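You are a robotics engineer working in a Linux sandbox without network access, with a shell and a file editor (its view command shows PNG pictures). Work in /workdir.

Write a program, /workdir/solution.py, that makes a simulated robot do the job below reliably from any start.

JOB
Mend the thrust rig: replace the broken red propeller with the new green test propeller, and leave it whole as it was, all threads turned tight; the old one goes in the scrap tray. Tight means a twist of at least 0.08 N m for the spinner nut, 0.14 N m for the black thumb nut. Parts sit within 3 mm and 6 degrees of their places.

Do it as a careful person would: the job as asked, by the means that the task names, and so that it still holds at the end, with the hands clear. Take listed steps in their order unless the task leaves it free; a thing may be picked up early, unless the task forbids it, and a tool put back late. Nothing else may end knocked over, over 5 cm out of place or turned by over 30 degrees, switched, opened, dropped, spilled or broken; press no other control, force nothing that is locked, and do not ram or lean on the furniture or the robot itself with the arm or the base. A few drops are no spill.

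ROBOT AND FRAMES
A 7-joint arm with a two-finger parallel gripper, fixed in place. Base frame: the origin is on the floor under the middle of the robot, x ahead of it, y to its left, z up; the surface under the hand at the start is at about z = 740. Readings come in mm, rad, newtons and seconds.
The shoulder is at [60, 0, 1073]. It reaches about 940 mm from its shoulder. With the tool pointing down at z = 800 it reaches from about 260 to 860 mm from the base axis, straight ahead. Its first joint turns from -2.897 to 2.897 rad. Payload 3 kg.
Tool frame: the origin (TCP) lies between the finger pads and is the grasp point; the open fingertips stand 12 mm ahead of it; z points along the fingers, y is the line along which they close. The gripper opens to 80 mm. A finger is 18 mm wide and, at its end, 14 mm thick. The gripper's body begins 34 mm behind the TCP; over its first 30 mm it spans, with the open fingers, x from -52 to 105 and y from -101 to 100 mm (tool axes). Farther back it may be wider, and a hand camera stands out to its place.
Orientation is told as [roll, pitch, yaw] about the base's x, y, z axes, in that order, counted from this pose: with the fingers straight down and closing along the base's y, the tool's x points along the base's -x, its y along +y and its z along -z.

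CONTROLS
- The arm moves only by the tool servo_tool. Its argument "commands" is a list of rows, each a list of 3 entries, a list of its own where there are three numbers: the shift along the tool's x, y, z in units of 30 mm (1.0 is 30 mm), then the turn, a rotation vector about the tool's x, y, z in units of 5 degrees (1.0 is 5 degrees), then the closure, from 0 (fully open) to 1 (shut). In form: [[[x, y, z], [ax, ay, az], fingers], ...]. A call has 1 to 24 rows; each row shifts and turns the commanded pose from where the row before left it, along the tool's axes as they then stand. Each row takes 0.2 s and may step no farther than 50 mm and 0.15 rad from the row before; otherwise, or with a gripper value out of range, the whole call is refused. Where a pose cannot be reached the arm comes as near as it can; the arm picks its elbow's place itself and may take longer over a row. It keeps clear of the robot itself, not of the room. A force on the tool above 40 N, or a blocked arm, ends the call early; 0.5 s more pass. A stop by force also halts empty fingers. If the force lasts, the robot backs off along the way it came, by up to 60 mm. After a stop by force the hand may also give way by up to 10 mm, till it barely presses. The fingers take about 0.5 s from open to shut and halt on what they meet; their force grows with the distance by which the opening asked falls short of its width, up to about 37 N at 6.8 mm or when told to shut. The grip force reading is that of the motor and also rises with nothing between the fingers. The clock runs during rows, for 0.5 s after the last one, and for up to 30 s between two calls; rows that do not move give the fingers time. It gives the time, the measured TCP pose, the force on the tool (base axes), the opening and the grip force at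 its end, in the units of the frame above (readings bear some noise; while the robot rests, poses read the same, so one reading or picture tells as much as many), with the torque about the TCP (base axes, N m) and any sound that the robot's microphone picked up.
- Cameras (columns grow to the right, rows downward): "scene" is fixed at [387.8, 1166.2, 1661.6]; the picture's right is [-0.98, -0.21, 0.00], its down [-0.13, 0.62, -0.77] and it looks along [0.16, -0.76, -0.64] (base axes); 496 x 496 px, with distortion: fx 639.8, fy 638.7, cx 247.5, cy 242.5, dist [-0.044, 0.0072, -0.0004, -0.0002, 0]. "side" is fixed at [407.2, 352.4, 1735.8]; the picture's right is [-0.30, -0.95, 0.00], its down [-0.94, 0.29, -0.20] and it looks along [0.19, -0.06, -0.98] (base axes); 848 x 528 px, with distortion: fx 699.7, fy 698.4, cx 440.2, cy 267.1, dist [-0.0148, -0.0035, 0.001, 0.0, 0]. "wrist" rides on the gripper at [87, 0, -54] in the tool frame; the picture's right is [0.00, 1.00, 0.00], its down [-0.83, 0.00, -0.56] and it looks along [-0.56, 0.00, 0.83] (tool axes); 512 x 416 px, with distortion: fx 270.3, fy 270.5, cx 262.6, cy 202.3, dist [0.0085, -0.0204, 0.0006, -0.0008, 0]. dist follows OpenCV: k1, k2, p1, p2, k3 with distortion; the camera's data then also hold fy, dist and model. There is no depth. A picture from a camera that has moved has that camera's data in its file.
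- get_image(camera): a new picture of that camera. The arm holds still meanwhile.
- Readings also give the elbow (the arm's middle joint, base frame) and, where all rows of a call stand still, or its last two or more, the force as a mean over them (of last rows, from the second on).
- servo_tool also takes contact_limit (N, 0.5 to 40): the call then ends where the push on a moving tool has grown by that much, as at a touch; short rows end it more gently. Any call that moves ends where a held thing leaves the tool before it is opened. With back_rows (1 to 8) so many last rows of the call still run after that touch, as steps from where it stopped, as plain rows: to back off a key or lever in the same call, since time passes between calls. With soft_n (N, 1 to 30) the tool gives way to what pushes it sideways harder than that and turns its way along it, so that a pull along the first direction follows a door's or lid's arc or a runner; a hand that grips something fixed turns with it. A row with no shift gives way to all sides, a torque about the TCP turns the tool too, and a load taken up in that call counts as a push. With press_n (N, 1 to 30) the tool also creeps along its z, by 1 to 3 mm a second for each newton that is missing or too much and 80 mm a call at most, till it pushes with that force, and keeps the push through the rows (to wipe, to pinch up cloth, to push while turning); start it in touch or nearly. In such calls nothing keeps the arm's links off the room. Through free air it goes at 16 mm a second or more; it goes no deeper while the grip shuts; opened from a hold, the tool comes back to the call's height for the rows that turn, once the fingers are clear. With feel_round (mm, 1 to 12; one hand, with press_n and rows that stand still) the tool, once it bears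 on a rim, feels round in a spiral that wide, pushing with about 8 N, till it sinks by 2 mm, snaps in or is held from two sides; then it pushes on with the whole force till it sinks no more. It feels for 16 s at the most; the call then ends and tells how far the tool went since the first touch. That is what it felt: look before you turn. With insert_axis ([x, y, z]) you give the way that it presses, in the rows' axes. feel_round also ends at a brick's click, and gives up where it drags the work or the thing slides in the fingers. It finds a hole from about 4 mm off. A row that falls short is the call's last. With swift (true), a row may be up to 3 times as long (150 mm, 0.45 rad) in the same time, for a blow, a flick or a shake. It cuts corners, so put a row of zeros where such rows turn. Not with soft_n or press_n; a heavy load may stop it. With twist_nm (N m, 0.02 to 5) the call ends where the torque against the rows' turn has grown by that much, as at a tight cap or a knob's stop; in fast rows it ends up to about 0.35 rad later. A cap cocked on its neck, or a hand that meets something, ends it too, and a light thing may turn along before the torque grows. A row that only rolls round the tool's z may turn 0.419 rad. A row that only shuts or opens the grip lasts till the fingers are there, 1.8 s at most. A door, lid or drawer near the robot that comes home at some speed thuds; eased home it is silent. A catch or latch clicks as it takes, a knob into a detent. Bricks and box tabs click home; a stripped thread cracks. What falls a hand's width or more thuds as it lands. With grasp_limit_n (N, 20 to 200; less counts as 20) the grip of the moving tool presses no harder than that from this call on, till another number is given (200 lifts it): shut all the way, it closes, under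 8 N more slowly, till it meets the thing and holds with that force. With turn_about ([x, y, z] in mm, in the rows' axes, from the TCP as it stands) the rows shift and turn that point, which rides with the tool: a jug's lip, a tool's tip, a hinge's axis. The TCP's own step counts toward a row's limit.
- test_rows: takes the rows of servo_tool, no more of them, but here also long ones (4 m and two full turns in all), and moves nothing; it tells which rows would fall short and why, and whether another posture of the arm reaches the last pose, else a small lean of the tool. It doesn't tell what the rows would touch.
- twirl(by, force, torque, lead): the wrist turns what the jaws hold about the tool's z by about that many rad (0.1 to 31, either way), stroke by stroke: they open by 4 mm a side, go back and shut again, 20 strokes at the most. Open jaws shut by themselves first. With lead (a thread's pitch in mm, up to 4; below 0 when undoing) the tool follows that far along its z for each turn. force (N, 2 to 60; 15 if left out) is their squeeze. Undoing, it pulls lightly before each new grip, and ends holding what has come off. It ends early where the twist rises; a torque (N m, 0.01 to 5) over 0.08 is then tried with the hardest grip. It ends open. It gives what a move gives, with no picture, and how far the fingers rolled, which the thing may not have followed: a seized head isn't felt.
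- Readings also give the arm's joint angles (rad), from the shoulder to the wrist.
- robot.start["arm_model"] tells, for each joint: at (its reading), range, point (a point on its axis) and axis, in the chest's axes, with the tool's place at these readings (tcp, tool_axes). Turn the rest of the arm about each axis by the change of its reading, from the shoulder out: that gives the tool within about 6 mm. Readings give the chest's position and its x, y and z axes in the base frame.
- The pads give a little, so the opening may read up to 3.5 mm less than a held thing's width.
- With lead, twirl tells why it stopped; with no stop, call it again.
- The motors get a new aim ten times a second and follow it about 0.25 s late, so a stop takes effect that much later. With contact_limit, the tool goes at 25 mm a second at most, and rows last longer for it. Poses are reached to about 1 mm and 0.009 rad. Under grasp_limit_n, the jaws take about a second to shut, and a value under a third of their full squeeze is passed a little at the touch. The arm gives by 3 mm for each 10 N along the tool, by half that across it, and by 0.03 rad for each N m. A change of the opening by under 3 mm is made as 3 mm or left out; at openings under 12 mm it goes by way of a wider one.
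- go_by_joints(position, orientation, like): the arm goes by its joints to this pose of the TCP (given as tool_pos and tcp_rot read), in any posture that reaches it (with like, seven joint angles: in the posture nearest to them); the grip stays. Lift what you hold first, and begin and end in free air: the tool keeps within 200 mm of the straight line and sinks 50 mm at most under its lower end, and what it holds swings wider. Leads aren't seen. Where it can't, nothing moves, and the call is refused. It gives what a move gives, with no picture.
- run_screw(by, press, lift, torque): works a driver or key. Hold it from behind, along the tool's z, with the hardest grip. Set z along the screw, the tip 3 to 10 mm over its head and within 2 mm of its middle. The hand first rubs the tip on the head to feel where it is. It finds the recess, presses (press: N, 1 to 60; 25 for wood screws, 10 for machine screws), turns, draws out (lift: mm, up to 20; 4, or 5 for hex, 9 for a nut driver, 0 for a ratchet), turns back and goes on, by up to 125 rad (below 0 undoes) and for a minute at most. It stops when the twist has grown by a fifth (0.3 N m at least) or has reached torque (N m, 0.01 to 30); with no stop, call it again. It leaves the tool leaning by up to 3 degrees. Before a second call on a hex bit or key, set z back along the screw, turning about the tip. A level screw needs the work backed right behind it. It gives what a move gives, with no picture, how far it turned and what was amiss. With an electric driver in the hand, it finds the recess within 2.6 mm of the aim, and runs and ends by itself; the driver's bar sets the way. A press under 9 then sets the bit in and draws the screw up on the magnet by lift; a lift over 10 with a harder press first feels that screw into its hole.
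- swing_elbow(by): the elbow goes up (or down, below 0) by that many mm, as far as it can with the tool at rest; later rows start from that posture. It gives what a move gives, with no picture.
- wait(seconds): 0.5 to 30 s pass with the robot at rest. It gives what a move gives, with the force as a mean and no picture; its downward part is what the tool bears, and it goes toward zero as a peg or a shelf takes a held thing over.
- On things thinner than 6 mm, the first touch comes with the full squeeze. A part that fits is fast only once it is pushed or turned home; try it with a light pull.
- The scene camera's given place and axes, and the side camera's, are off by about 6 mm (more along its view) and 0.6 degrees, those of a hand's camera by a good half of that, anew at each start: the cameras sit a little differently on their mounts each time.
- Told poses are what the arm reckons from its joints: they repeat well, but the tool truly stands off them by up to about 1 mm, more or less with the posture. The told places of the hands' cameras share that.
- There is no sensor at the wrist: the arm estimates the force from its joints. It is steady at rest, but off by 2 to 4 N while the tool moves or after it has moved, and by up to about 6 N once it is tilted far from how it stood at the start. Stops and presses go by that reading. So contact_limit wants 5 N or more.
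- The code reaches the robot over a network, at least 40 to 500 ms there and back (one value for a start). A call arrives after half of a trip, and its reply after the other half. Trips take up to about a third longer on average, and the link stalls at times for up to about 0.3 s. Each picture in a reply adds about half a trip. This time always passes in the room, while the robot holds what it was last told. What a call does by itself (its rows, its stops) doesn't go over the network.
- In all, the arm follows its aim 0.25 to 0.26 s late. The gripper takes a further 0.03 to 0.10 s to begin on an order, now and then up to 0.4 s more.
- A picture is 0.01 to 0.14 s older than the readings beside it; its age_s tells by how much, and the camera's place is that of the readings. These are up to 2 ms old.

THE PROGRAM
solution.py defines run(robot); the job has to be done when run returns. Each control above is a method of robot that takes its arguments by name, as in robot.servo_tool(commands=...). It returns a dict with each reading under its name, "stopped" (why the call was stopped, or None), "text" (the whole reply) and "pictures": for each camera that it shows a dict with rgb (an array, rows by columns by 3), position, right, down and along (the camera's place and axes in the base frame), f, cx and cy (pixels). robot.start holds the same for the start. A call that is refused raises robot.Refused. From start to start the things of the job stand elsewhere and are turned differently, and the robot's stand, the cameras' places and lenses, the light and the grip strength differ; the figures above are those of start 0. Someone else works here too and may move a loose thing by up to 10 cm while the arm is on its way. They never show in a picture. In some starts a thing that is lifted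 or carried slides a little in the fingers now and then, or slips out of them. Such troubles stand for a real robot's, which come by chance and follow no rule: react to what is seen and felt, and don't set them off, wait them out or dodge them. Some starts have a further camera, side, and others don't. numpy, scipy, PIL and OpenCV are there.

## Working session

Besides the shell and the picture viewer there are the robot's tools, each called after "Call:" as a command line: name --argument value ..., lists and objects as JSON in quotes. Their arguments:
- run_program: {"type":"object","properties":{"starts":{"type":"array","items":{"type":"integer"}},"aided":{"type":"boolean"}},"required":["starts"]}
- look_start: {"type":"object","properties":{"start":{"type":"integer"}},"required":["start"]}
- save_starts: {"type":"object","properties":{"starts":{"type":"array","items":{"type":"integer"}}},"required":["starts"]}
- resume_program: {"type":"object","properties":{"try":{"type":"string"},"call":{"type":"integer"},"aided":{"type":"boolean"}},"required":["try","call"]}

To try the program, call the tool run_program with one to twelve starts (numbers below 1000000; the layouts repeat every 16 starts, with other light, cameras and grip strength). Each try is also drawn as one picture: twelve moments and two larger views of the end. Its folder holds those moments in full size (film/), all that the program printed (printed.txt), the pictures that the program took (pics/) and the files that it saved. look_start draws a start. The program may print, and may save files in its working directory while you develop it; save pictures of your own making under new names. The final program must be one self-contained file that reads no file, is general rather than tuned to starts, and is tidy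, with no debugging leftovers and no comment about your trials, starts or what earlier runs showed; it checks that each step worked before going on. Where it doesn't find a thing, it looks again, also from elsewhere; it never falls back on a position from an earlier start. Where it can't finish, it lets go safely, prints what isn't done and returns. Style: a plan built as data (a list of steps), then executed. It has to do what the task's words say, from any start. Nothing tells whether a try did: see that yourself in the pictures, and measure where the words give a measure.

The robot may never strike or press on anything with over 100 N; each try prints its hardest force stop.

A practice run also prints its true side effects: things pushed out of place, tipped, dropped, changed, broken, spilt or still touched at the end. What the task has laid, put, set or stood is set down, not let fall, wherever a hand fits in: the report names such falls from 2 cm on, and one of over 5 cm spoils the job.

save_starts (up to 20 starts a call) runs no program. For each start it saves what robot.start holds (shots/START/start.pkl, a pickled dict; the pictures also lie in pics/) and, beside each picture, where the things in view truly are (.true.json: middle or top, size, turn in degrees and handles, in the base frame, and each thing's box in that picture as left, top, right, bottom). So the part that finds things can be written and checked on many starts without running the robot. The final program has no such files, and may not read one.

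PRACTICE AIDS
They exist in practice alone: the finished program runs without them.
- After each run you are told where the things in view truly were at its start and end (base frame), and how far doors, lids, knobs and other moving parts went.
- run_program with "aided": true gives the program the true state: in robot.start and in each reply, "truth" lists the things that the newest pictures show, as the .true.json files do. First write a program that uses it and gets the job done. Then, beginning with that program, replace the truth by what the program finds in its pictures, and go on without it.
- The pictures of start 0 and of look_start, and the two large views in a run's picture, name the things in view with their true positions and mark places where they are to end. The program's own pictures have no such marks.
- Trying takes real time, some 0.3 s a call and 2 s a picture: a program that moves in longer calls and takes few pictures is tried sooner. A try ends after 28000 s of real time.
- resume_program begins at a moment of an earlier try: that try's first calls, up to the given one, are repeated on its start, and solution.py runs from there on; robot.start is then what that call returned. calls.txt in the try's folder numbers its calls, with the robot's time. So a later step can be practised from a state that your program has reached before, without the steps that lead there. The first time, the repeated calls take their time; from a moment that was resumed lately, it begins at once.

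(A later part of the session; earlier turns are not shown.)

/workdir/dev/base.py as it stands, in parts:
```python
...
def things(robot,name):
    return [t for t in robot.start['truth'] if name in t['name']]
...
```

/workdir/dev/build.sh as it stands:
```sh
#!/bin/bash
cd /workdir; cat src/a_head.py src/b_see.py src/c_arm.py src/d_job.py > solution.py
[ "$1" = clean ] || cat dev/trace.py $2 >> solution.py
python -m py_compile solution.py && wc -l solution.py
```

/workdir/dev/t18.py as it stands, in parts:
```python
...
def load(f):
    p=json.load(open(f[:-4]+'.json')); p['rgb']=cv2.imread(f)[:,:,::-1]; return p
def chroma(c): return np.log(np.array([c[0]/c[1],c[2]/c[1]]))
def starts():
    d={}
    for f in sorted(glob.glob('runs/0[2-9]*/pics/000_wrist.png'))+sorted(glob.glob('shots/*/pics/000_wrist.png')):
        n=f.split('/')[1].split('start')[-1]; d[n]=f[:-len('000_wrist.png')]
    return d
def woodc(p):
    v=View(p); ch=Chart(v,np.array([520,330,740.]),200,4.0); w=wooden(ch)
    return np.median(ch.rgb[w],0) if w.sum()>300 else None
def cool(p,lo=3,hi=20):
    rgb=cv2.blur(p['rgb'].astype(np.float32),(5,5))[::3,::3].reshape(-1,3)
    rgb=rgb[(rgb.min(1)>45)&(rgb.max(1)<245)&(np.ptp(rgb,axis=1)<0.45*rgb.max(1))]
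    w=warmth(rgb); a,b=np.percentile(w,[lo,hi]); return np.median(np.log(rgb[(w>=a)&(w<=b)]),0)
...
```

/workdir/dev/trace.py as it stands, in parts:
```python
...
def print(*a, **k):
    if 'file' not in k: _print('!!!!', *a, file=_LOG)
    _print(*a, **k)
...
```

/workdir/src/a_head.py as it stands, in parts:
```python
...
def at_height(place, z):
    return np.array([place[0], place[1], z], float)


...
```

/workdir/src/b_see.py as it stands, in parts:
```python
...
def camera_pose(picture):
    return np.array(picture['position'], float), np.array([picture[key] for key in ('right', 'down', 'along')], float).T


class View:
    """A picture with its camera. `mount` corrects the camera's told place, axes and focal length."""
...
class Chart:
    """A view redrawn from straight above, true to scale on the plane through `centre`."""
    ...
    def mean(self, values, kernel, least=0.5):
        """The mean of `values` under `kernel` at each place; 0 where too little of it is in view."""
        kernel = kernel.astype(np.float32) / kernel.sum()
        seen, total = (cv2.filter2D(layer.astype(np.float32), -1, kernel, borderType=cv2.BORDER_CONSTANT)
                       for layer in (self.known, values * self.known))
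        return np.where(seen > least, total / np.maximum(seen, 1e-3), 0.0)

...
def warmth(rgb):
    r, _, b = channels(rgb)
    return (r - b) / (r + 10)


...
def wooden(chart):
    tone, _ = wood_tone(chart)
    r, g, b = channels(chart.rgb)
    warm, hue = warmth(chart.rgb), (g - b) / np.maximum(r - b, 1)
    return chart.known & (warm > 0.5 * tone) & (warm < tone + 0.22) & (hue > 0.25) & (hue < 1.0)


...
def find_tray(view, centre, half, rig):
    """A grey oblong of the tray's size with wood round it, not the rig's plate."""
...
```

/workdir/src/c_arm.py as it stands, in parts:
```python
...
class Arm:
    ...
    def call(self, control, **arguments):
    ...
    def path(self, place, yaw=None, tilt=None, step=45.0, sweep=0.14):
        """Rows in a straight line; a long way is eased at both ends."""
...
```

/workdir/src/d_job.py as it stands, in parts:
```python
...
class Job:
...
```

```bash
cd /workdir; cat > dev/t19.py <<'E'
exec(open('dev/t18.py').read().split("if __name__")[0])
import re,pickle,os
out={'scrap':[],'wood':[]}
def val(pic,gain):
    pic=dict(pic); pic['rgb']=pic['rgb']*gain
    eye,axes=camera_pose(pic)
    # tool pose from the camera
    C=np.array([[0,1,0],[-0.83,0,-0.56],[-0.56,0,0.83]]).T
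    R=axes@C.T; p=eye-R@np.array([87,0,-54.])
    v=View(pic,None,(p,R)); ch=Chart(v,at_height(p,744)+R[:,0]*[1,1,0]*20,22,1.0)
    return p[2], np.median(warmth(ch.rgb)[ch.known]), wooden(ch).sum()/ch.known.sum()
for d in sorted(glob.glob('runs/0[23][0-9]_*')):
    if not os.path.exists(d+'/pics/000_wrist.png') or int(d[5:8])<26: continue
    g=cool(load(d+'/pics/000_wrist.png')); g=np.exp(g[1]-g)
    if os.path.exists(d+'/log.txt'):
        for l in open(d+'/log.txt'):
            m=re.match(r' *\d+ +[\d.]+ (v\d+) (look<scrap|look<let_go<set_aside)',l)
            if m:
                k=pickle.load(open(d+'/'+m.group(1)+'.pkl','rb')); pic=dict(k['pic']); pic['rgb']=cv2.imread(d+'/'+m.group(1)+'.png')[:,:,::-1]
                if k['p'][2]<765: out['scrap' if 'scrap' in m.group(2) else 'wood'].append(val(pic,g)[1:]+val(pic,1)[1:])
for k,v in out.items():
    v=np.array(v); print(k,len(v)); print(np.percentile(v,[0,2,50,98,100],axis=0))
d='runs/035_start108'; g=cool(load(d+'/pics/000_wrist.png')); g=np.exp(g[1]-g); print(g)
print(val(load(d+'/pics/311_wrist.png'),g),val(load(d+'/pics/311_wrist.png'),1))
for f in ('293','316','341'):
    for gain in (1,g):
        pic=load(d+'/pics/%s_wrist.png'%f); pic['rgb']=pic['rgb']*gain
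        print(f,find_tray(View(pic),np.array([740,40,762.]),130,np.array([675,362,0.])))
E
python dev/t19.py; grep -m3 "scrap" runs/033_start40/log.txt | cut -c1-150; grep " v[0-9]* " runs/033_start40/log.txt | awk '{print $4}' | sort | uniq -c | sort -rn | head -40
```

```text
scrap 90
[[-0.023  0.    -0.082  0.   ]
 [-0.013  0.    -0.08   0.   ]
 [ 0.029  0.     0.047  0.   ]
 [ 0.063  0.001  0.128  0.002]
 [ 0.082  0.002  0.139  0.003]]
wood 0
[('scrap tray', None, [158.0, 98.0], -45.0)]
  38   62.5 v013 look<look_at<confirm wrist [('scrap tra', [707, 410, 755], -45, 0)]
#### put the red propeller in the scrap tray t=675
     15 look<look_at<confirm
      9 look<pick_guard<hold
      8 look<set_aside<take_off
      8 look<overviews<note_scene
      6 look<unscrew<hold
      6 look<tighten<screw_on
      6 look<centre_nut<start_thread
      4 look<scrap
      4 look<pick_propeller<hold
      4 look<mount_guard
      4 look<measure_rig
      4 look<look_at<come_close
      4 look<look_at<check_spot
      4 look<look_at<blades_on_shaft
      4 look<grab<hold
      3 look<start_thread<screw_on
      3 look<overviews<find_fallen
      3 look<mount_propeller
      3 look<hints<search
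      3 look
      2 look<sight_post<unscrew
      2 look<look_at<survey_bench
      2 look<locate_hub<pick_propeller
      1 look<look_at<measure_rig
      1 look<check_guard<mount_guard
      1 look<check_guardTraceback (most recent call last):
  File "/workdir/dev/t19.py", line 22, in <module>
    v=np.array(v); print(k,len(v)); print(np.percentile(v,[0,2,50,98,100],axis=0))
                                          ~~~~~~~~~~~~~^^^^^^^^^^^^^^^^^^^^^^^^^^
    return _quantile_unchecked(
        a, q, axis, out, overwrite_input, method, keepdims, weights)
    return _ureduce(a,
                    func=_quantile_ureduce_func,
    ...<5 lines>...
                    overwrite_input=overwrite_input,
                    method=method)
    r = func(a, **kwargs)
    result = _quantile(arr,
                       quantiles=q,
    ...<2 lines>...
                       out=out,
                       weights=wgt)
    slices_having_nans = np.isnan(arr[-1, ...])
                                  ~~~^^^^^^^^^
IndexError: index -1 is out of bounds for axis 0 with size 0
```

```bash
cd /workdir; sed -i 's/look<let_go<set_aside/look<set_aside<take_off/' dev/t19.py; python dev/t19.py
```

```text
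scrap 90
[[-0.023  0.    -0.082  0.   ]
 [-0.013  0.    -0.08   0.   ]
 [ 0.029  0.     0.047  0.   ]
 [ 0.063  0.001  0.128  0.002]
 [ 0.082  0.002  0.139  0.003]]
wood 631
[[0.239 0.442 0.18  0.444]
 [0.291 0.468 0.26  0.469]
 [0.359 1.    0.374 1.   ]
 [0.678 1.    0.687 1.   ]
 [0.717 1.    0.726 1.   ]]
[0.853 1.    1.133]
(np.float64(757.857608), np.float32(0.07268998), np.float64(0.0)) (np.float64(757.857608), np.float32(0.26277372), np.float64(0.7081199707388441))
293 None
293 Sighting(place=array([742.,  36., 762.]), yaw=1.6057029118347832, score=0.8413600921630859, length=0.0, width=0.0, tilt=None, eye=None)
316 None
316 Sighting(place=array([740.,  36., 762.]), yaw=1.6057029118347832, score=0.7966517806053162, length=0.0, width=0.0, tilt=None, eye=None)
341 None
341 None
```

```bash
cd /workdir; cat dev/ed.py; python - <<'E'
exec(open('dev/ed.py').read())
B('''def wood_tone(chart):''','''def white_balance(picture):
    """Gains that undo a camera's colour cast: the coolest of a picture's pale tones are those of grey things."""
    rgb = cv2.blur(np.asarray(picture['rgb'], np.float32), (5, 5)).reshape(-1, 3)
    rgb = rgb[(rgb.min(1) > 35) & (rgb.max(1) < 245) & (np.ptp(rgb, axis=1) < 0.45 * rgb.max(1))]
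    if len(rgb) < 1000:
        return np.ones(3)
    coolest = rgb[np.argsort(warmth(rgb))[len(rgb) // 30:len(rgb) // 5]]
    return np.median(coolest[:, 1:2] / coolest, axis=0)


def wood_tone(chart):''')
C('''        self.mount = np.zeros(7)
''','''        self.mount = np.zeros(7)
        self.gains = {camera: white_balance(picture) for camera, picture in robot.start['pictures'].items()}
''')
C('''        picture = self.call('get_image', camera=camera)['pictures'][camera]
''','''        picture = self.call('get_image', camera=camera)['pictures'][camera]
        picture = dict(picture, rgb=picture['rgb'] * self.gains[camera])
''')
D('''        if wooden(round_it).sum() > 0.3 * round_it.known.sum():''','''        if np.median(warmth(round_it.rgb)[round_it.known]) > 0.17:''')
E
dev/build.sh clean; python - <<'E'
exec(open('/workdir/dev/t18.py').read().split("if __name__")[0])
S=starts()
for cam in ('wrist','side','scene'):
    R=[]
    for n,d in S.items():
        p=load(d+'000_%s.png'%cam); g=white_balance(p); w=woodc(p)
        if w is not None: R.append([*chroma(w*g),*g])
    R=np.array(R); print(cam,R.mean(0),R.std(0),R.min(0),R.max(0))
E
```

```text
class Ed:
    def __init__(s,f): s.f=f; s.s=open(f).read()
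    def __call__(s,a,b):
        assert s.s.count(a)==1,(s.s.count(a),a)
        s.s=s.s.replace(a,b); open(s.f,'w').write(s.s)
    def between(s,a,b,new):
        assert s.s.count(a)==1,(s.s.count(a),a)
        i=s.s.index(a); j=s.s.index(b,i+len(a)); s.s=s.s[:i]+new+s.s[j:]; open(s.f,'w').write(s.s)
A=Ed('/workdir/src/a_head.py');B=Ed('/workdir/src/b_see.py');C=Ed('/workdir/src/c_arm.py');D=Ed('/workdir/src/d_job.py');T=Ed('/workdir/dev/trace.py')
1846 solution.py
wrist [ 0.179 -0.291  0.996  1.     1.011] [0.011 0.017 0.034 0.    0.04 ] [ 0.159 -0.319  0.852  1.     0.918] [ 0.212 -0.259  1.065  1.     1.126]
side [ 0.17  -0.276  0.992  1.     1.008] [0.011 0.015 0.035 0.    0.039] [ 0.152 -0.308  0.895  1.     0.929] [ 0.2   -0.23   1.087  1.     1.106]
scene [ 0.174 -0.285  0.99   1.     1.023] [0.008 0.013 0.035 0.    0.037] [ 0.146 -0.31   0.861  1.     0.938] [ 0.198 -0.237  1.109  1.     1.099]
```

Call:
save_starts --starts '[2020,2021,2022,2023,2024,2025,2026,2027,2028,2029,2030,2031,2032,2033,2034,2035,2036,2037,2038,2039]'

```text
shots/2020: start.pkl, pics/000_scene.true.json, pics/000_wrist.true.json, pics/000_side.true.json
shots/2021: start.pkl, pics/000_scene.true.json, pics/000_wrist.true.json, pics/000_side.true.json
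shots/2022: start.pkl, pics/000_scene.true.json, pics/000_wrist.true.json, pics/000_side.true.json
shots/2023: start.pkl, pics/000_scene.true.json, pics/000_wrist.true.json, pics/000_side.true.json
shots/2024: start.pkl, pics/000_scene.true.json, pics/000_wrist.true.json, pics/000_side.true.json
shots/2025: start.pkl, pics/000_scene.true.json, pics/000_wrist.true.json, pics/000_side.true.json
shots/2026: start.pkl, pics/000_scene.true.json, pics/000_wrist.true.json, pics/000_side.true.json
shots/2027: start.pkl, pics/000_scene.true.json, pics/000_wrist.true.json, pics/000_side.true.json
shots/2028: start.pkl, pics/000_scene.true.json, pics/000_wrist.true.json, pics/000_side.true.json
shots/2029: start.pkl, pics/000_scene.true.json, pics/000_wrist.true.json, pics/000_side.true.json
shots/2030: start.pkl, pics/000_scene.true.json, pics/000_wrist.true.json, pics/000_side.true.json
shots/2031: start.pkl, pics/000_scene.true.json, pics/000_wrist.true.json, pics/000_side.true.json
shots/2032: start.pkl, pics/000_scene.true.json, pics/000_wrist.true.json, pics/000_side.true.json
shots/2033: start.pkl, pics/000_scene.true.json, pics/000_wrist.true.json, pics/000_side.true.json
shots/2034: start.pkl, pics/000_scene.true.json, pics/000_wrist.true.json, pics/000_side.true.json
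shots/2035: start.pkl, pics/000_scene.true.json, pics/000_wrist.true.json, pics/000_side.true.json
shots/2036: start.pkl, pics/000_scene.true.json, pics/000_wrist.true.json, pics/000_side.true.json
shots/2037: start.pkl, pics/000_scene.true.json, pics/000_wrist.true.json, pics/000_side.true.json
shots/2038: start.pkl, pics/000_scene.true.json, pics/000_wrist.true.json, pics/000_side.true.json
shots/2039: start.pkl, pics/000_scene.true.json, pics/000_wrist.true.json, pics/000_side.true.json
```

Call:
save_starts --starts '[2040,2041,2042,2043,2044,2045,2046,2047,2048,2049,2050,2051,2052,2053,2054,2055,2056,2057,2058,2059]'

```text
shots/2040: start.pkl, pics/000_scene.true.json, pics/000_wrist.true.json, pics/000_side.true.json
shots/2041: start.pkl, pics/000_scene.true.json, pics/000_wrist.true.json, pics/000_side.true.json
shots/2042: start.pkl, pics/000_scene.true.json, pics/000_wrist.true.json, pics/000_side.true.json
shots/2043: start.pkl, pics/000_scene.true.json, pics/000_wrist.true.json, pics/000_side.true.json
shots/2044: start.pkl, pics/000_scene.true.json, pics/000_wrist.true.json, pics/000_side.true.json
shots/2045: start.pkl, pics/000_scene.true.json, pics/000_wrist.true.json, pics/000_side.true.json
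shots/2046: start.pkl, pics/000_scene.true.json, pics/000_wrist.true.json, pics/000_side.true.json
shots/2047: start.pkl, pics/000_scene.true.json, pics/000_wrist.true.json, pics/000_side.true.json
shots/2048: start.pkl, pics/000_scene.true.json, pics/000_wrist.true.json, pics/000_side.true.json
shots/2049: start.pkl, pics/000_scene.true.json, pics/000_wrist.true.json, pics/000_side.true.json
shots/2050: start.pkl, pics/000_scene.true.json, pics/000_wrist.true.json, pics/000_side.true.json
shots/2051: start.pkl, pics/000_scene.true.json, pics/000_wrist.true.json, pics/000_side.true.json
shots/2052: start.pkl, pics/000_scene.true.json, pics/000_wrist.true.json, pics/000_side.true.json
shots/2053: start.pkl, pics/000_scene.true.json, pics/000_wrist.true.json, pics/000_side.true.json
shots/2054: start.pkl, pics/000_scene.true.json, pics/000_wrist.true.json, pics/000_side.true.json
shots/2055: start.pkl, pics/000_scene.true.json, pics/000_wrist.true.json, pics/000_side.true.json
shots/2056: start.pkl, pics/000_scene.true.json, pics/000_wrist.true.json, pics/000_side.true.json
shots/2057: start.pkl, pics/000_scene.true.json, pics/000_wrist.true.json, pics/000_side.true.json
shots/2058: start.pkl, pics/000_scene.true.json, pics/000_wrist.true.json, pics/000_side.true.json
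shots/2059: start.pkl, pics/000_scene.true.json, pics/000_wrist.true.json, pics/000_side.true.json
```

Call:
save_starts --starts '[2060,2061,2062,2063,2064,2065,2066,2067,2068,2069,2070,2071,2072,2073,2074,2075,2076,2077,2078,2079]'

```text
shots/2060: start.pkl, pics/000_scene.true.json, pics/000_wrist.true.json, pics/000_side.true.json
shots/2061: start.pkl, pics/000_scene.true.json, pics/000_wrist.true.json, pics/000_side.true.json
shots/2062: start.pkl, pics/000_scene.true.json, pics/000_wrist.true.json, pics/000_side.true.json
shots/2063: start.pkl, pics/000_scene.true.json, pics/000_wrist.true.json, pics/000_side.true.json
shots/2064: start.pkl, pics/000_scene.true.json, pics/000_wrist.true.json, pics/000_side.true.json
shots/2065: start.pkl, pics/000_scene.true.json, pics/000_wrist.true.json, pics/000_side.true.json
shots/2066: start.pkl, pics/000_scene.true.json, pics/000_wrist.true.json, pics/000_side.true.json
shots/2067: start.pkl, pics/000_scene.true.json, pics/000_wrist.true.json, pics/000_side.true.json
shots/2068: start.pkl, pics/000_scene.true.json, pics/000_wrist.true.json, pics/000_side.true.json
shots/2069: start.pkl, pics/000_scene.true.json, pics/000_wrist.true.json, pics/000_side.true.json
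shots/2070: start.pkl, pics/000_scene.true.json, pics/000_wrist.true.json, pics/000_side.true.json
shots/2071: start.pkl, pics/000_scene.true.json, pics/000_wrist.true.json, pics/000_side.true.json
shots/2072: start.pkl, pics/000_scene.true.json, pics/000_wrist.true.json, pics/000_side.true.json
shots/2073: start.pkl, pics/000_scene.true.json, pics/000_wrist.true.json, pics/000_side.true.json
shots/2074: start.pkl, pics/000_scene.true.json, pics/000_wrist.true.json, pics/000_side.true.json
shots/2075: start.pkl, pics/000_scene.true.json, pics/000_wrist.true.json, pics/000_side.true.json
shots/2076: start.pkl, pics/000_scene.true.json, pics/000_wrist.true.json, pics/000_side.true.json
shots/2077: start.pkl, pics/000_scene.true.json, pics/000_wrist.true.json, pics/000_side.true.json
shots/2078: start.pkl, pics/000_scene.true.json, pics/000_wrist.true.json, pics/000_side.true.json
shots/2079: start.pkl, pics/000_scene.true.json, pics/000_wrist.true.json, pics/000_side.true.json
```

Call:
save_starts --starts '[2080,2081,2082,2083,2084,2085,2086,2087,2088,2089,2090,2091,2092,2093,2094,2095,2096,2097,2098,2099]'

```text
shots/2080: start.pkl, pics/000_scene.true.json, pics/000_wrist.true.json, pics/000_side.true.json
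shots/2081: start.pkl, pics/000_scene.true.json, pics/000_wrist.true.json, pics/000_side.true.json
shots/2082: start.pkl, pics/000_scene.true.json, pics/000_wrist.true.json, pics/000_side.true.json
shots/2083: start.pkl, pics/000_scene.true.json, pics/000_wrist.true.json, pics/000_side.true.json
shots/2084: start.pkl, pics/000_scene.true.json, pics/000_wrist.true.json, pics/000_side.true.json
shots/2085: start.pkl, pics/000_scene.true.json, pics/000_wrist.true.json, pics/000_side.true.json
shots/2086: start.pkl, pics/000_scene.true.json, pics/000_wrist.true.json, pics/000_side.true.json
shots/2087: start.pkl, pics/000_scene.true.json, pics/000_wrist.true.json, pics/000_side.true.json
shots/2088: start.pkl, pics/000_scene.true.json, pics/000_wrist.true.json, pics/000_side.true.json
shots/2089: start.pkl, pics/000_scene.true.json, pics/000_wrist.true.json, pics/000_side.true.json
shots/2090: start.pkl, pics/000_scene.true.json, pics/000_wrist.true.json, pics/000_side.true.json
shots/2091: start.pkl, pics/000_scene.true.json, pics/000_wrist.true.json, pics/000_side.true.json
shots/2092: start.pkl, pics/000_scene.true.json, pics/000_wrist.true.json, pics/000_side.true.json
shots/2093: start.pkl, pics/000_scene.true.json, pics/000_wrist.true.json, pics/000_side.true.json
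shots/2094: start.pkl, pics/000_scene.true.json, pics/000_wrist.true.json, pics/000_side.true.json
shots/2095: start.pkl, pics/000_scene.true.json, pics/000_wrist.true.json, pics/000_side.true.json
shots/2096: start.pkl, pics/000_scene.true.json, pics/000_wrist.true.json, pics/000_side.true.json
shots/2097: start.pkl, pics/000_scene.true.json, pics/000_wrist.true.json, pics/000_side.true.json
shots/2098: start.pkl, pics/000_scene.true.json, pics/000_wrist.true.json, pics/000_side.true.json
shots/2099: start.pkl, pics/000_scene.true.json, pics/000_wrist.true.json, pics/000_side.true.json
```

```bash
cd /workdir; cat > dev/t20.py <<'E'
exec(open('/workdir/dev/t18.py').read().split("if __name__")[0])
import pickle,os
rows={}
for d in sorted(glob.glob('shots/*')):
    n=int(d.split('/')[1]); s=pickle.load(open(d+'/start.pkl','rb')); p=s['pictures']['wrist']
    g=white_balance(p); q=dict(p,rgb=p['rgb']*g); w=woodc(q)
    im=np.asarray(p['rgb'],np.float32)[...,1]
    hp=im-cv2.GaussianBlur(im,(0,0),1.5); noise=np.median(np.abs(hp))*1.48
    a=cv2.GaussianBlur(im,(0,0),0.5); b=cv2.GaussianBlur(im,(0,0),2.0)
    ga=np.hypot(*np.gradient(a)); gb=np.hypot(*np.gradient(b)); m=gb>np.percentile(gb,99)
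    sharp=ga[m].mean()/gb[m].mean()
    rows[n]=[g[0],g[2],g[0]*g[2],w[1] if w is not None else np.nan,noise,sharp,p['f'],*s['tool_pos'],s['chest position'][2],len(s['pictures']),*(chroma(w) if w is not None else (np.nan,)*2)]
names='gr gb gmag bright noise sharp f x y z chest ncam wr wb'.split()
N=np.array(list(rows)); R=np.array(list(rows.values()))
for i,k in enumerate(names):
    o=np.argsort(R[:,i]); o=o[~np.isnan(R[o,i])]
    print(k,'med %.3g'%np.nanmedian(R[:,i]),'low',[(int(N[j]),round(float(R[j,i]),2)) for j in o[:3]],'high',[(int(N[j]),round(float(R[j,i]),2)) for j in o[-3:]])
E
python dev/t20.py
```

```text
gr med 0.989 low [(2079, 0.9), (2021, 0.92), (2022, 0.92)] high [(2038, 1.11), (2037, 1.11), (2080, 1.12)]
gb med 1.01 low [(2003, 0.92), (13, 0.94), (2035, 0.94)] high [(2052, 1.09), (2040, 1.1), (2021, 1.11)]
gmag med 1.01 low [(2096, 0.93), (2502, 0.93), (2063, 0.94)] high [(2040, 1.06), (77777, 1.06), (2004, 1.09)]
bright med 138 low [(2058, 85.19), (2026, 95.19), (2040, 98.06)] high [(2050, 184.87), (2059, 219.48), (2064, 249.91)]
noise med 1.62 low [(2096, 0.94), (2035, 0.97), (14, 1.0)] high [(2067, 2.8), (2041, 2.81), (250009, 3.04)]
sharp med 1.88 low [(13, 1.61), (2042, 1.61), (77777, 1.62)] high [(2004, 2.13), (8, 2.16), (2057, 2.17)]
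f med 270 low [(0, 270.3), (1, 270.3), (10, 270.3)] high [(900014, 270.3), (9004, 270.3), (999999, 270.3)]
x med 387 low [(2074, -115.6), (2063, -88.1), (2095, -21.2)] high [(20005, 540.6), (2045, 542.0), (2007, 546.2)]
y med 272 low [(12, -187.7), (1001, -144.6), (13, -134.7)] high [(9004, 497.2), (2, 498.8), (2047, 515.5)]
z med 1.08e+03 low [(2066, 1039.1), (2016, 1039.5), (14, 1041.5)] high [(2011, 1144.7), (2074, 1144.7), (2045, 1144.8)]
chest med 1.07e+03 low [(2049, 1072.8), (2030, 1072.8), (2077, 1072.8)] high [(8, 1073.2), (2098, 1073.2), (2056, 1073.3)]
ncam med 3 low [(0, 3.0), (1, 3.0), (10, 3.0)] high [(900014, 3.0), (9004, 3.0), (999999, 3.0)]
wr med 0.178 low [(2064, 0.03), (2059, 0.13), (2068, 0.16)] high [(2040, 0.2), (2072, 0.21), (2015, 0.21)]
wb med -0.29 low [(2039, -0.32), (2072, -0.32), (2025, -0.32)] high [(2068, -0.26), (2007, -0.26), (20005, -0.26)]
```

```bash
cd /workdir; python - <<'E'
import cv2,numpy as np
rows=[]
for n in (2064,2059,2058):
    r=[]
    for c in ('wrist','side','scene'):
        im=cv2.imread('shots/%d/pics/000_%s.png'%(n,c)); im=cv2.resize(im,(int(im.shape[1]*400/im.shape[0]),400)); cv2.putText(im,str(n),(3,20),0,0.7,(255,0,255),2); r.append(im)
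    rows.append(np.hstack(r))
cv2.imwrite('view/m.png',np.vstack(rows))
E
```

```text
(no output)
```

View /workdir/view/m.png

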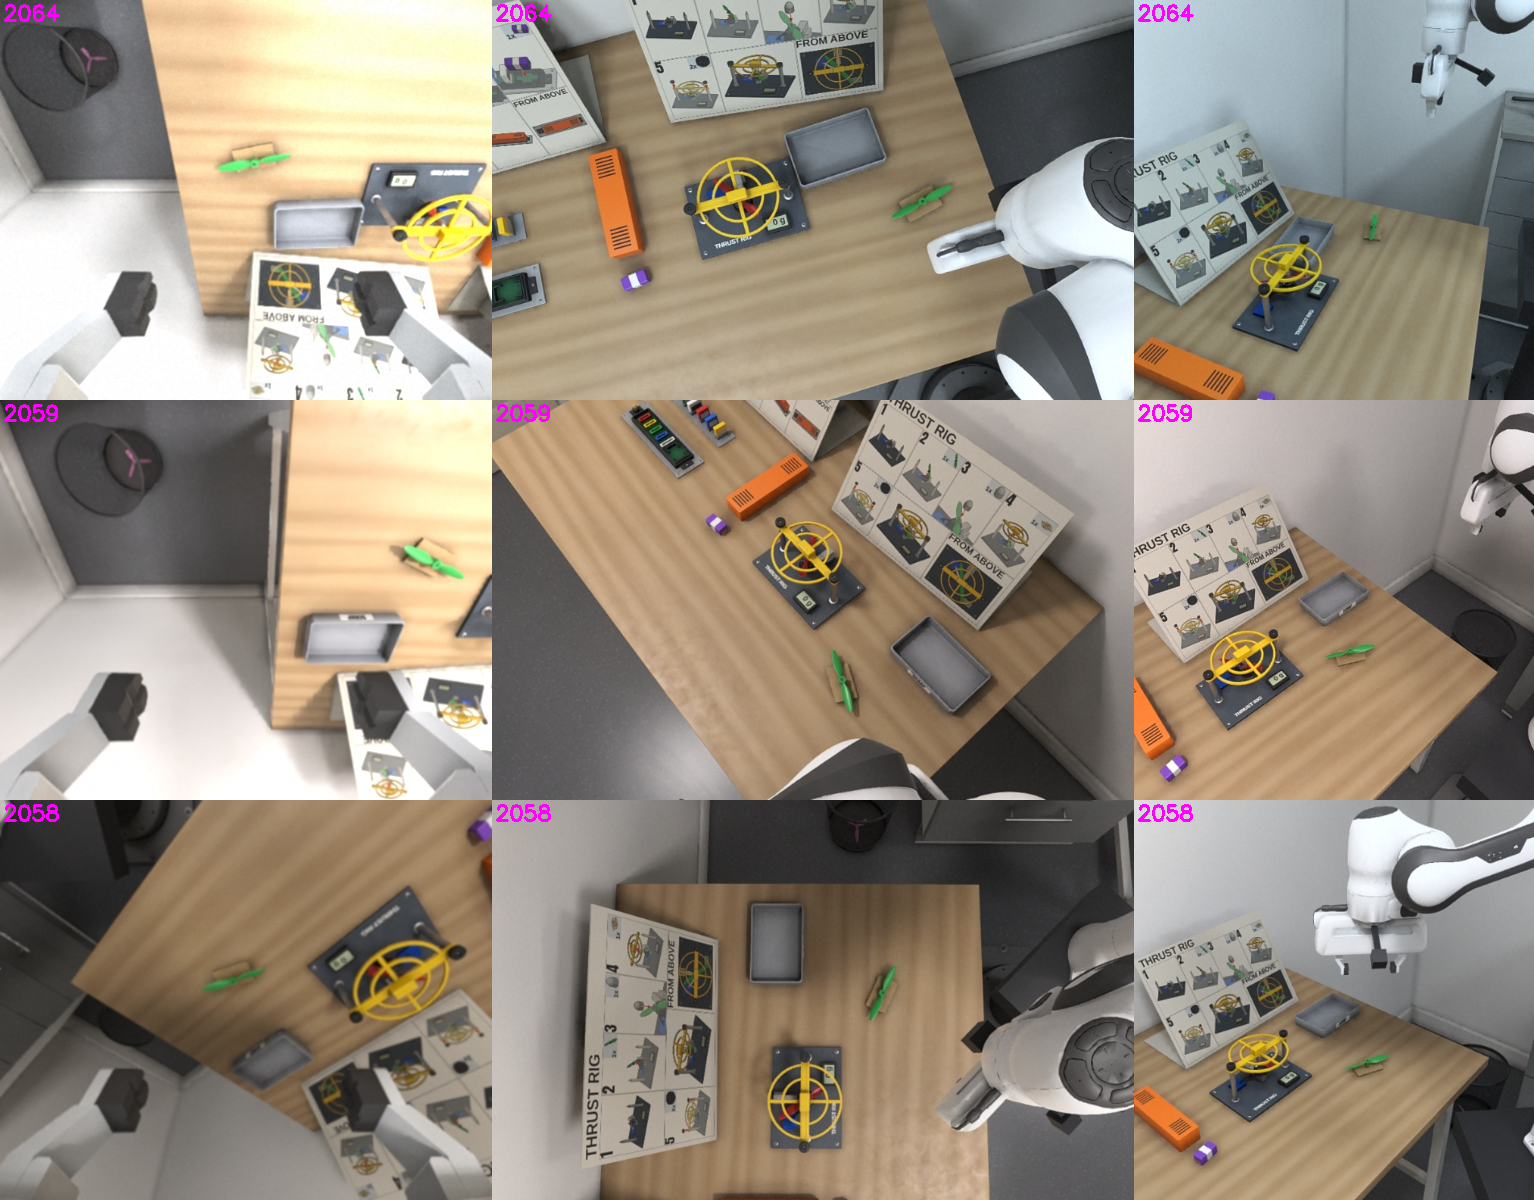

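```bash
cd /workdir; cat > dev/x8.py <<'E'

_init8 = Job.__init__
def _no_side(self, robot):
    _init8(self, robot); self.cameras = ['scene']
Job.__init__ = _no_side
E
dev/build.sh dev dev/x8.py
```

```text
1918 solution.py
```

Call:
run_program --starts '[2064,2059,2050,2058,108,2080,2038,2021,2074,2063,2041,2042]' --aided true

```text
start 2064: the program ran to its end; ended at 1296 s after 639 calls; force stops 0; side effects: none; picture: runs/041_start2064/film.png
truly, at the start (base frame, mm): green test propeller middle [540.0, 96.0, 762.0], turned -78.0 degrees; propeller guard middle [625.0, 412.0, 850.0], turned -90.0 degrees; spinner nut middle [625.0, 412.0, 826.0], turned -90.0 degrees; black thumb nut middle [625.0, 330.0, 850.0], turned -90.0 degrees; black thumb nut middle [625.0, 494.0, 850.0], turned -90.0 degrees; broken red propeller middle [634.0, 418.0, 811.0], turned -145.0 degrees; scrap tray top [686.0, 221.0, 744.0], turned 92.0 degrees; propeller peg middle [540.0, 96.0, 753.0], turned -78.0 degrees
truly, at the end (base frame, mm): green test propeller middle [626.0, 412.0, 811.0], turned -144.0 degrees; propeller guard middle [626.0, 412.0, 850.0], turned -90.0 degrees; spinner nut middle [625.0, 412.0, 826.0], turned 164.0 degrees; black thumb nut middle [625.0, 330.0, 850.0], turned -137.0 degrees; black thumb nut middle [625.0, 494.0, 850.0], turned -130.0 degrees; broken red propeller middle [675.0, 233.0, 748.0], turned -89.0 degrees; scrap tray top [686.0, 221.0, 744.0], turned 92.0 degrees; propeller peg middle [540.0, 96.0, 753.0], turned -78.0 degrees; scrap tray middle [686.0, 221.0, 755.0], turned 92.0 degrees
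The rig is mended.

start 2059: the program ran to its end; ended at 1309 s after 676 calls; force stops 0; side effects: none; picture: runs/041_start2059/film.png
truly, at the start (base frame, mm): green test propeller middle [522.0, 187.0, 762.0], turned -116.0 degrees; propeller guard middle [625.0, 412.0, 850.0], turned -90.0 degrees; spinner nut middle [625.0, 412.0, 826.0], turned -90.0 degrees; black thumb nut middle [625.0, 330.0, 850.0], turned -90.0 degrees; black thumb nut middle [625.0, 494.0, 850.0], turned -90.0 degrees; broken red propeller middle [634.0, 418.0, 811.0], turned -145.0 degrees; scrap tray top [690.0, 90.0, 744.0], turned -90.0 degrees; propeller peg middle [522.0, 187.0, 753.0], turned -116.0 degrees
truly, at the end (base frame, mm): green test propeller middle [626.0, 412.0, 811.0], turned -144.0 degrees; propeller guard middle [625.0, 412.0, 850.0], turned -90.0 degrees; spinner nut middle [625.0, 412.0, 826.0], turned -180.0 degrees; black thumb nut middle [625.0, 330.0, 850.0], turned -98.0 degrees; black thumb nut middle [625.0, 494.0, 850.0], turned 131.0 degrees; broken red propeller middle [681.0, 101.0, 748.0], turned -93.0 degrees; scrap tray top [690.0, 90.0, 744.0], turned -90.0 degrees; propeller peg middle [522.0, 187.0, 753.0], turned -116.0 degrees; scrap tray middle [690.0, 90.0, 755.0], turned -90.0 degrees
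screw the near thumb nut on tight: the jaws did not get the near thumb nut
The rig is mended.

start 2050: the program ran to its end; ended at 1219 s after 628 calls; force stops 0; side effects: none; picture: runs/041_start2050/film.png
truly, at the start (base frame, mm): green test propeller middle [630.0, 231.0, 762.0], turned -81.0 degrees; propeller guard middle [725.0, 412.0, 850.0], turned -90.0 degrees; spinner nut middle [725.0, 412.0, 826.0], turned -90.0 degrees; black thumb nut middle [725.0, 330.0, 850.0], turned -90.0 degrees; black thumb nut middle [725.0, 494.0, 850.0], turned -90.0 degrees; broken red propeller middle [734.0, 418.0, 811.0], turned -145.0 degrees; scrap tray top [790.0, 90.0, 744.0], turned -90.0 degrees; propeller peg middle [630.0, 231.0, 753.0], turned -81.0 degrees
truly, at the end (base frame, mm): green test propeller middle [726.0, 411.0, 811.0], turned -144.0 degrees; propeller guard middle [726.0, 411.0, 850.0], turned -90.0 degrees; spinner nut middle [725.0, 412.0, 826.0], turned -171.0 degrees; black thumb nut middle [725.0, 330.0, 850.0], turned 165.0 degrees; black thumb nut middle [725.0, 494.0, 850.0], turned -27.0 degrees; broken red propeller middle [781.0, 80.0, 748.0], turned 88.0 degrees; scrap tray top [790.0, 90.0, 744.0], turned -90.0 degrees; propeller peg middle [630.0, 231.0, 753.0], turned -81.0 degrees
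The rig is mended.

start 2058: the program ran to its end; ended at 1288 s after 630 calls; force stops 0; side effects: none; picture: runs/041_start2058/film.png
truly, at the start (base frame, mm): green test propeller middle [334.0, 398.0, 762.0], turned -70.0 degrees; propeller guard middle [292.0, 663.0, 850.0], turned -45.0 degrees; spinner nut middle [292.0, 663.0, 826.0], turned -45.0 degrees; black thumb nut middle [350.0, 605.0, 850.0], turned -45.0 degrees; black thumb nut middle [234.0, 721.0, 850.0], turned -45.0 degrees; broken red propeller middle [294.0, 674.0, 811.0], turned -100.0 degrees; scrap tray top [566.0, 481.0, 744.0], turned -45.0 degrees; propeller peg middle [334.0, 398.0, 753.0], turned -70.0 degrees
truly, at the end (base frame, mm): green test propeller middle [292.0, 663.0, 811.0], turned -100.0 degrees; propeller guard middle [292.0, 662.0, 850.0], turned -46.0 degrees; spinner nut middle [292.0, 663.0, 826.0], turned -99.0 degrees; black thumb nut middle [350.0, 605.0, 850.0], turned -150.0 degrees; black thumb nut middle [234.0, 721.0, 850.0], turned -114.0 degrees; broken red propeller middle [568.0, 467.0, 748.0], turned 136.0 degrees; scrap tray top [566.0, 481.0, 744.0], turned -45.0 degrees; propeller peg middle [334.0, 398.0, 753.0], turned -70.0 degrees
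The rig is mended.

start 108: the program ran to its end; ended at 1331 s after 635 calls; force stops 0; side effects: none; picture: runs/041_start108/film.png
truly, at the start (base frame, mm): green test propeller middle [573.0, 35.0, 762.0], turned -60.0 degrees; propeller guard middle [675.0, 362.0, 850.0], turned -90.0 degrees; spinner nut middle [675.0, 362.0, 826.0], turned -90.0 degrees; black thumb nut middle [675.0, 280.0, 850.0], turned -90.0 degrees; black thumb nut middle [675.0, 444.0, 850.0], turned -90.0 degrees; broken red propeller middle [684.0, 368.0, 811.0], turned -145.0 degrees; scrap tray top [740.0, 40.0, 744.0], turned -90.0 degrees; propeller peg middle [573.0, 35.0, 753.0], turned -60.0 degrees; scrap tray middle [740.0, 40.0, 755.0], turned -90.0 degrees
truly, at the end (base frame, mm): green test propeller middle [676.0, 362.0, 811.0], turned 37.0 degrees; propeller guard middle [675.0, 362.0, 850.0], turned -90.0 degrees; spinner nut middle [675.0, 362.0, 826.0], turned -156.0 degrees; black thumb nut middle [675.0, 280.0, 850.0], turned 116.0 degrees; black thumb nut middle [675.0, 444.0, 850.0], turned 150.0 degrees; broken red propeller middle [730.0, 27.0, 748.0], turned 92.0 degrees; scrap tray top [740.0, 40.0, 744.0], turned -90.0 degrees; propeller peg middle [573.0, 35.0, 753.0], turned -60.0 degrees
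The rig is mended.

start 2080: the program ran to its end; ended at 1199 s after 664 calls; force stops 0; side effects: none; picture: runs/041_start2080/film.png
truly, at the start (base frame, mm): green test propeller middle [540.0, 96.0, 762.0], turned -78.0 degrees; propeller guard middle [625.0, 412.0, 850.0], turned -90.0 degrees; spinner nut middle [625.0, 412.0, 826.0], turned -90.0 degrees; black thumb nut middle [625.0, 330.0, 850.0], turned -90.0 degrees; black thumb nut middle [625.0, 494.0, 850.0], turned -90.0 degrees; broken red propeller middle [634.0, 418.0, 811.0], turned -145.0 degrees; scrap tray top [686.0, 221.0, 744.0], turned 92.0 degrees
truly, at the end (base frame, mm): green test propeller middle [625.0, 412.0, 811.0], turned -144.0 degrees; propeller guard middle [626.0, 413.0, 850.0], turned -90.0 degrees; spinner nut middle [625.0, 412.0, 826.0], turned -123.0 degrees; black thumb nut middle [625.0, 330.0, 850.0], turned -110.0 degrees; black thumb nut middle [625.0, 494.0, 850.0], turned -134.0 degrees; broken red propeller middle [676.0, 233.0, 748.0], turned -88.0 degrees; scrap tray top [686.0, 221.0, 744.0], turned 92.0 degrees; propeller peg middle [540.0, 96.0, 753.0], turned -78.0 degrees; scrap tray middle [686.0, 221.0, 755.0], turned 92.0 degrees
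The rig is mended.

start 2038: the program ran to its end; ended at 1388 s after 693 calls; force stops 0; side effects: none; picture: runs/041_start2038/film.png
truly, at the start (base frame, mm): green test propeller middle [660.0, 73.0, 762.0], turned -91.0 degrees; propeller guard middle [725.0, 412.0, 850.0], turned -90.0 degrees; spinner nut middle [725.0, 412.0, 826.0], turned -90.0 degrees; black thumb nut middle [725.0, 330.0, 850.0], turned -90.0 degrees; black thumb nut middle [725.0, 494.0, 850.0], turned -90.0 degrees; broken red propeller middle [734.0, 418.0, 811.0], turned -145.0 degrees; scrap tray top [790.0, 90.0, 744.0], turned -90.0 degrees; propeller peg middle [660.0, 73.0, 753.0], turned -91.0 degrees
truly, at the end (base frame, mm): green test propeller middle [726.0, 412.0, 811.0], turned -144.0 degrees; propeller guard middle [725.0, 411.0, 850.0], turned -90.0 degrees; spinner nut middle [725.0, 412.0, 826.0], turned -138.0 degrees; black thumb nut middle [725.0, 330.0, 850.0], turned -140.0 degrees; black thumb nut middle [725.0, 494.0, 850.0], turned -19.0 degrees; broken red propeller middle [781.0, 103.0, 748.0], turned -92.0 degrees; scrap tray top [790.0, 90.0, 744.0], turned -90.0 degrees; propeller peg middle [660.0, 73.0, 753.0], turned -91.0 degrees
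take off the near thumb nut: stopped in row 15: the held thing left the tool; the commanded pose is now the measured one
The rig is mended.

start 2021: the program ran to its end; ended at 1176 s after 671 calls; force stops 0; side effects: none; picture: runs/041_start2021/film.png
truly, at the start (base frame, mm): green test propeller middle [650.0, 120.0, 762.0], turned -92.0 degrees; propeller guard middle [725.0, 412.0, 850.0], turned -90.0 degrees; spinner nut middle [725.0, 412.0, 826.0], turned -90.0 degrees; black thumb nut middle [725.0, 330.0, 850.0], turned -90.0 degrees; black thumb nut middle [725.0, 494.0, 850.0], turned -90.0 degrees; broken red propeller middle [734.0, 418.0, 811.0], turned -145.0 degrees; scrap tray top [790.0, 90.0, 744.0], turned -90.0 degrees
truly, at the end (base frame, mm): green test propeller middle [725.0, 412.0, 811.0], turned -144.0 degrees; propeller guard middle [725.0, 412.0, 850.0], turned -90.0 degrees; spinner nut middle [725.0, 412.0, 826.0], turned -136.0 degrees; black thumb nut middle [725.0, 330.0, 850.0], turned -136.0 degrees; black thumb nut middle [725.0, 494.0, 850.0], turned -44.0 degrees; broken red propeller middle [782.0, 102.0, 748.0], turned -93.0 degrees; scrap tray top [790.0, 90.0, 744.0], turned -90.0 degrees; propeller peg middle [650.0, 120.0, 753.0], turned -92.0 degrees
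The rig is mended.

start 2074: the program ran to its end; ended at 1142 s after 645 calls; force stops 0; side effects: none; picture: runs/041_start2074/film.png
truly, at the start (base frame, mm): green test propeller middle [334.0, 398.0, 762.0], turned -70.0 degrees; propeller guard middle [292.0, 663.0, 850.0], turned -45.0 degrees; spinner nut middle [292.0, 663.0, 826.0], turned -45.0 degrees; black thumb nut middle [350.0, 605.0, 850.0], turned -45.0 degrees; black thumb nut middle [234.0, 721.0, 850.0], turned -45.0 degrees; broken red propeller middle [294.0, 674.0, 811.0], turned -100.0 degrees; scrap tray top [566.0, 481.0, 744.0], turned -45.0 degrees
truly, at the end (base frame, mm): green test propeller middle [292.0, 663.0, 811.0], turned -99.0 degrees; propeller guard middle [292.0, 663.0, 850.0], turned -45.0 degrees; spinner nut middle [292.0, 663.0, 826.0], turned -127.0 degrees; black thumb nut middle [350.0, 605.0, 850.0], turned -154.0 degrees; black thumb nut middle [234.0, 721.0, 850.0], turned -112.0 degrees; broken red propeller middle [554.0, 484.0, 748.0], turned -44.0 degrees; scrap tray top [566.0, 481.0, 744.0], turned -45.0 degrees; propeller peg middle [334.0, 398.0, 753.0], turned -70.0 degrees
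The rig is mended.

start 2063: the program ran to its end; ended at 1137 s after 640 calls; force stops 0; side effects: none; picture: runs/041_start2063/film.png
truly, at the start (base frame, mm): green test propeller middle [500.0, 397.0, 762.0], turned -36.0 degrees; propeller guard middle [363.0, 663.0, 850.0], turned -45.0 degrees; spinner nut middle [363.0, 663.0, 826.0], turned -45.0 degrees; black thumb nut middle [421.0, 605.0, 850.0], turned -45.0 degrees; black thumb nut middle [305.0, 721.0, 850.0], turned -45.0 degrees; broken red propeller middle [365.0, 674.0, 811.0], turned -100.0 degrees; scrap tray top [636.0, 481.0, 744.0], turned -45.0 degrees
truly, at the end (base frame, mm): green test propeller middle [362.0, 663.0, 811.0], turned -100.0 degrees; propeller guard middle [362.0, 663.0, 850.0], turned -45.0 degrees; spinner nut middle [363.0, 663.0, 826.0], turned -87.0 degrees; black thumb nut middle [421.0, 605.0, 850.0], turned -174.0 degrees; black thumb nut middle [305.0, 721.0, 850.0], turned -137.0 degrees; broken red propeller middle [637.0, 465.0, 748.0], turned 135.0 degrees; scrap tray top [636.0, 481.0, 744.0], turned -45.0 degrees; propeller peg middle [500.0, 397.0, 753.0], turned -36.0 degrees
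The rig is mended.

start 2041: the program ran to its end; ended at 1362 s after 728 calls; force stops 0; side effects: none; picture: runs/041_start2041/film.png
truly, at the start (base frame, mm): green test propeller middle [499.0, 103.0, 762.0], turned -96.0 degrees; propeller guard middle [625.0, 362.0, 850.0], turned -90.0 degrees; spinner nut middle [625.0, 362.0, 826.0], turned -90.0 degrees; black thumb nut middle [625.0, 280.0, 850.0], turned -90.0 degrees; black thumb nut middle [625.0, 444.0, 850.0], turned -90.0 degrees; broken red propeller middle [634.0, 368.0, 811.0], turned -145.0 degrees; scrap tray top [690.0, 40.0, 744.0], turned -90.0 degrees; propeller peg middle [499.0, 103.0, 753.0], turned -96.0 degrees; scrap tray middle [690.0, 40.0, 755.0], turned -90.0 degrees
truly, at the end (base frame, mm): green test propeller middle [625.0, 361.0, 811.0], turned -145.0 degrees; propeller guard middle [625.0, 361.0, 850.0], turned -90.0 degrees; spinner nut middle [625.0, 362.0, 826.0], turned -127.0 degrees; black thumb nut middle [625.0, 280.0, 850.0], turned 149.0 degrees; black thumb nut middle [625.0, 444.0, 850.0], turned -167.0 degrees; broken red propeller middle [680.0, 49.0, 748.0], turned -100.0 degrees; scrap tray top [690.0, 40.0, 744.0], turned -90.0 degrees; propeller peg middle [499.0, 103.0, 753.0], turned -96.0 degrees; scrap tray middle [690.0, 40.0, 755.0], turned -90.0 degrees
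put the green propeller on the shaft: the green propeller does not go on the shaft
The rig is mended.

start 2042: the program ran to its end; ended at 1387 s after 644 calls; force stops 0; side effects: none; picture: runs/041_start2042/film.png
truly, at the start (base frame, mm): green test propeller middle [334.0, 398.0, 762.0], turned -70.0 degrees; propeller guard middle [292.0, 663.0, 850.0], turned -45.0 degrees; spinner nut middle [292.0, 663.0, 826.0], turned -45.0 degrees; black thumb nut middle [350.0, 605.0, 850.0], turned -45.0 degrees; black thumb nut middle [234.0, 721.0, 850.0], turned -45.0 degrees; broken red propeller middle [294.0, 674.0, 811.0], turned -100.0 degrees; scrap tray top [566.0, 481.0, 744.0], turned -45.0 degrees
truly, at the end (base frame, mm): green test propeller middle [292.0, 663.0, 811.0], turned -99.0 degrees; propeller guard middle [292.0, 663.0, 850.0], turned -45.0 degrees; spinner nut middle [292.0, 663.0, 826.0], turned -106.0 degrees; black thumb nut middle [350.0, 605.0, 850.0], turned -149.0 degrees; black thumb nut middle [234.0, 721.0, 850.0], turned -118.0 degrees; broken red propeller middle [554.0, 485.0, 748.0], turned -45.0 degrees; scrap tray top [566.0, 481.0, 744.0], turned -45.0 degrees; propeller peg middle [334.0, 398.0, 753.0], turned -70.0 degrees
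The rig is mended.
```

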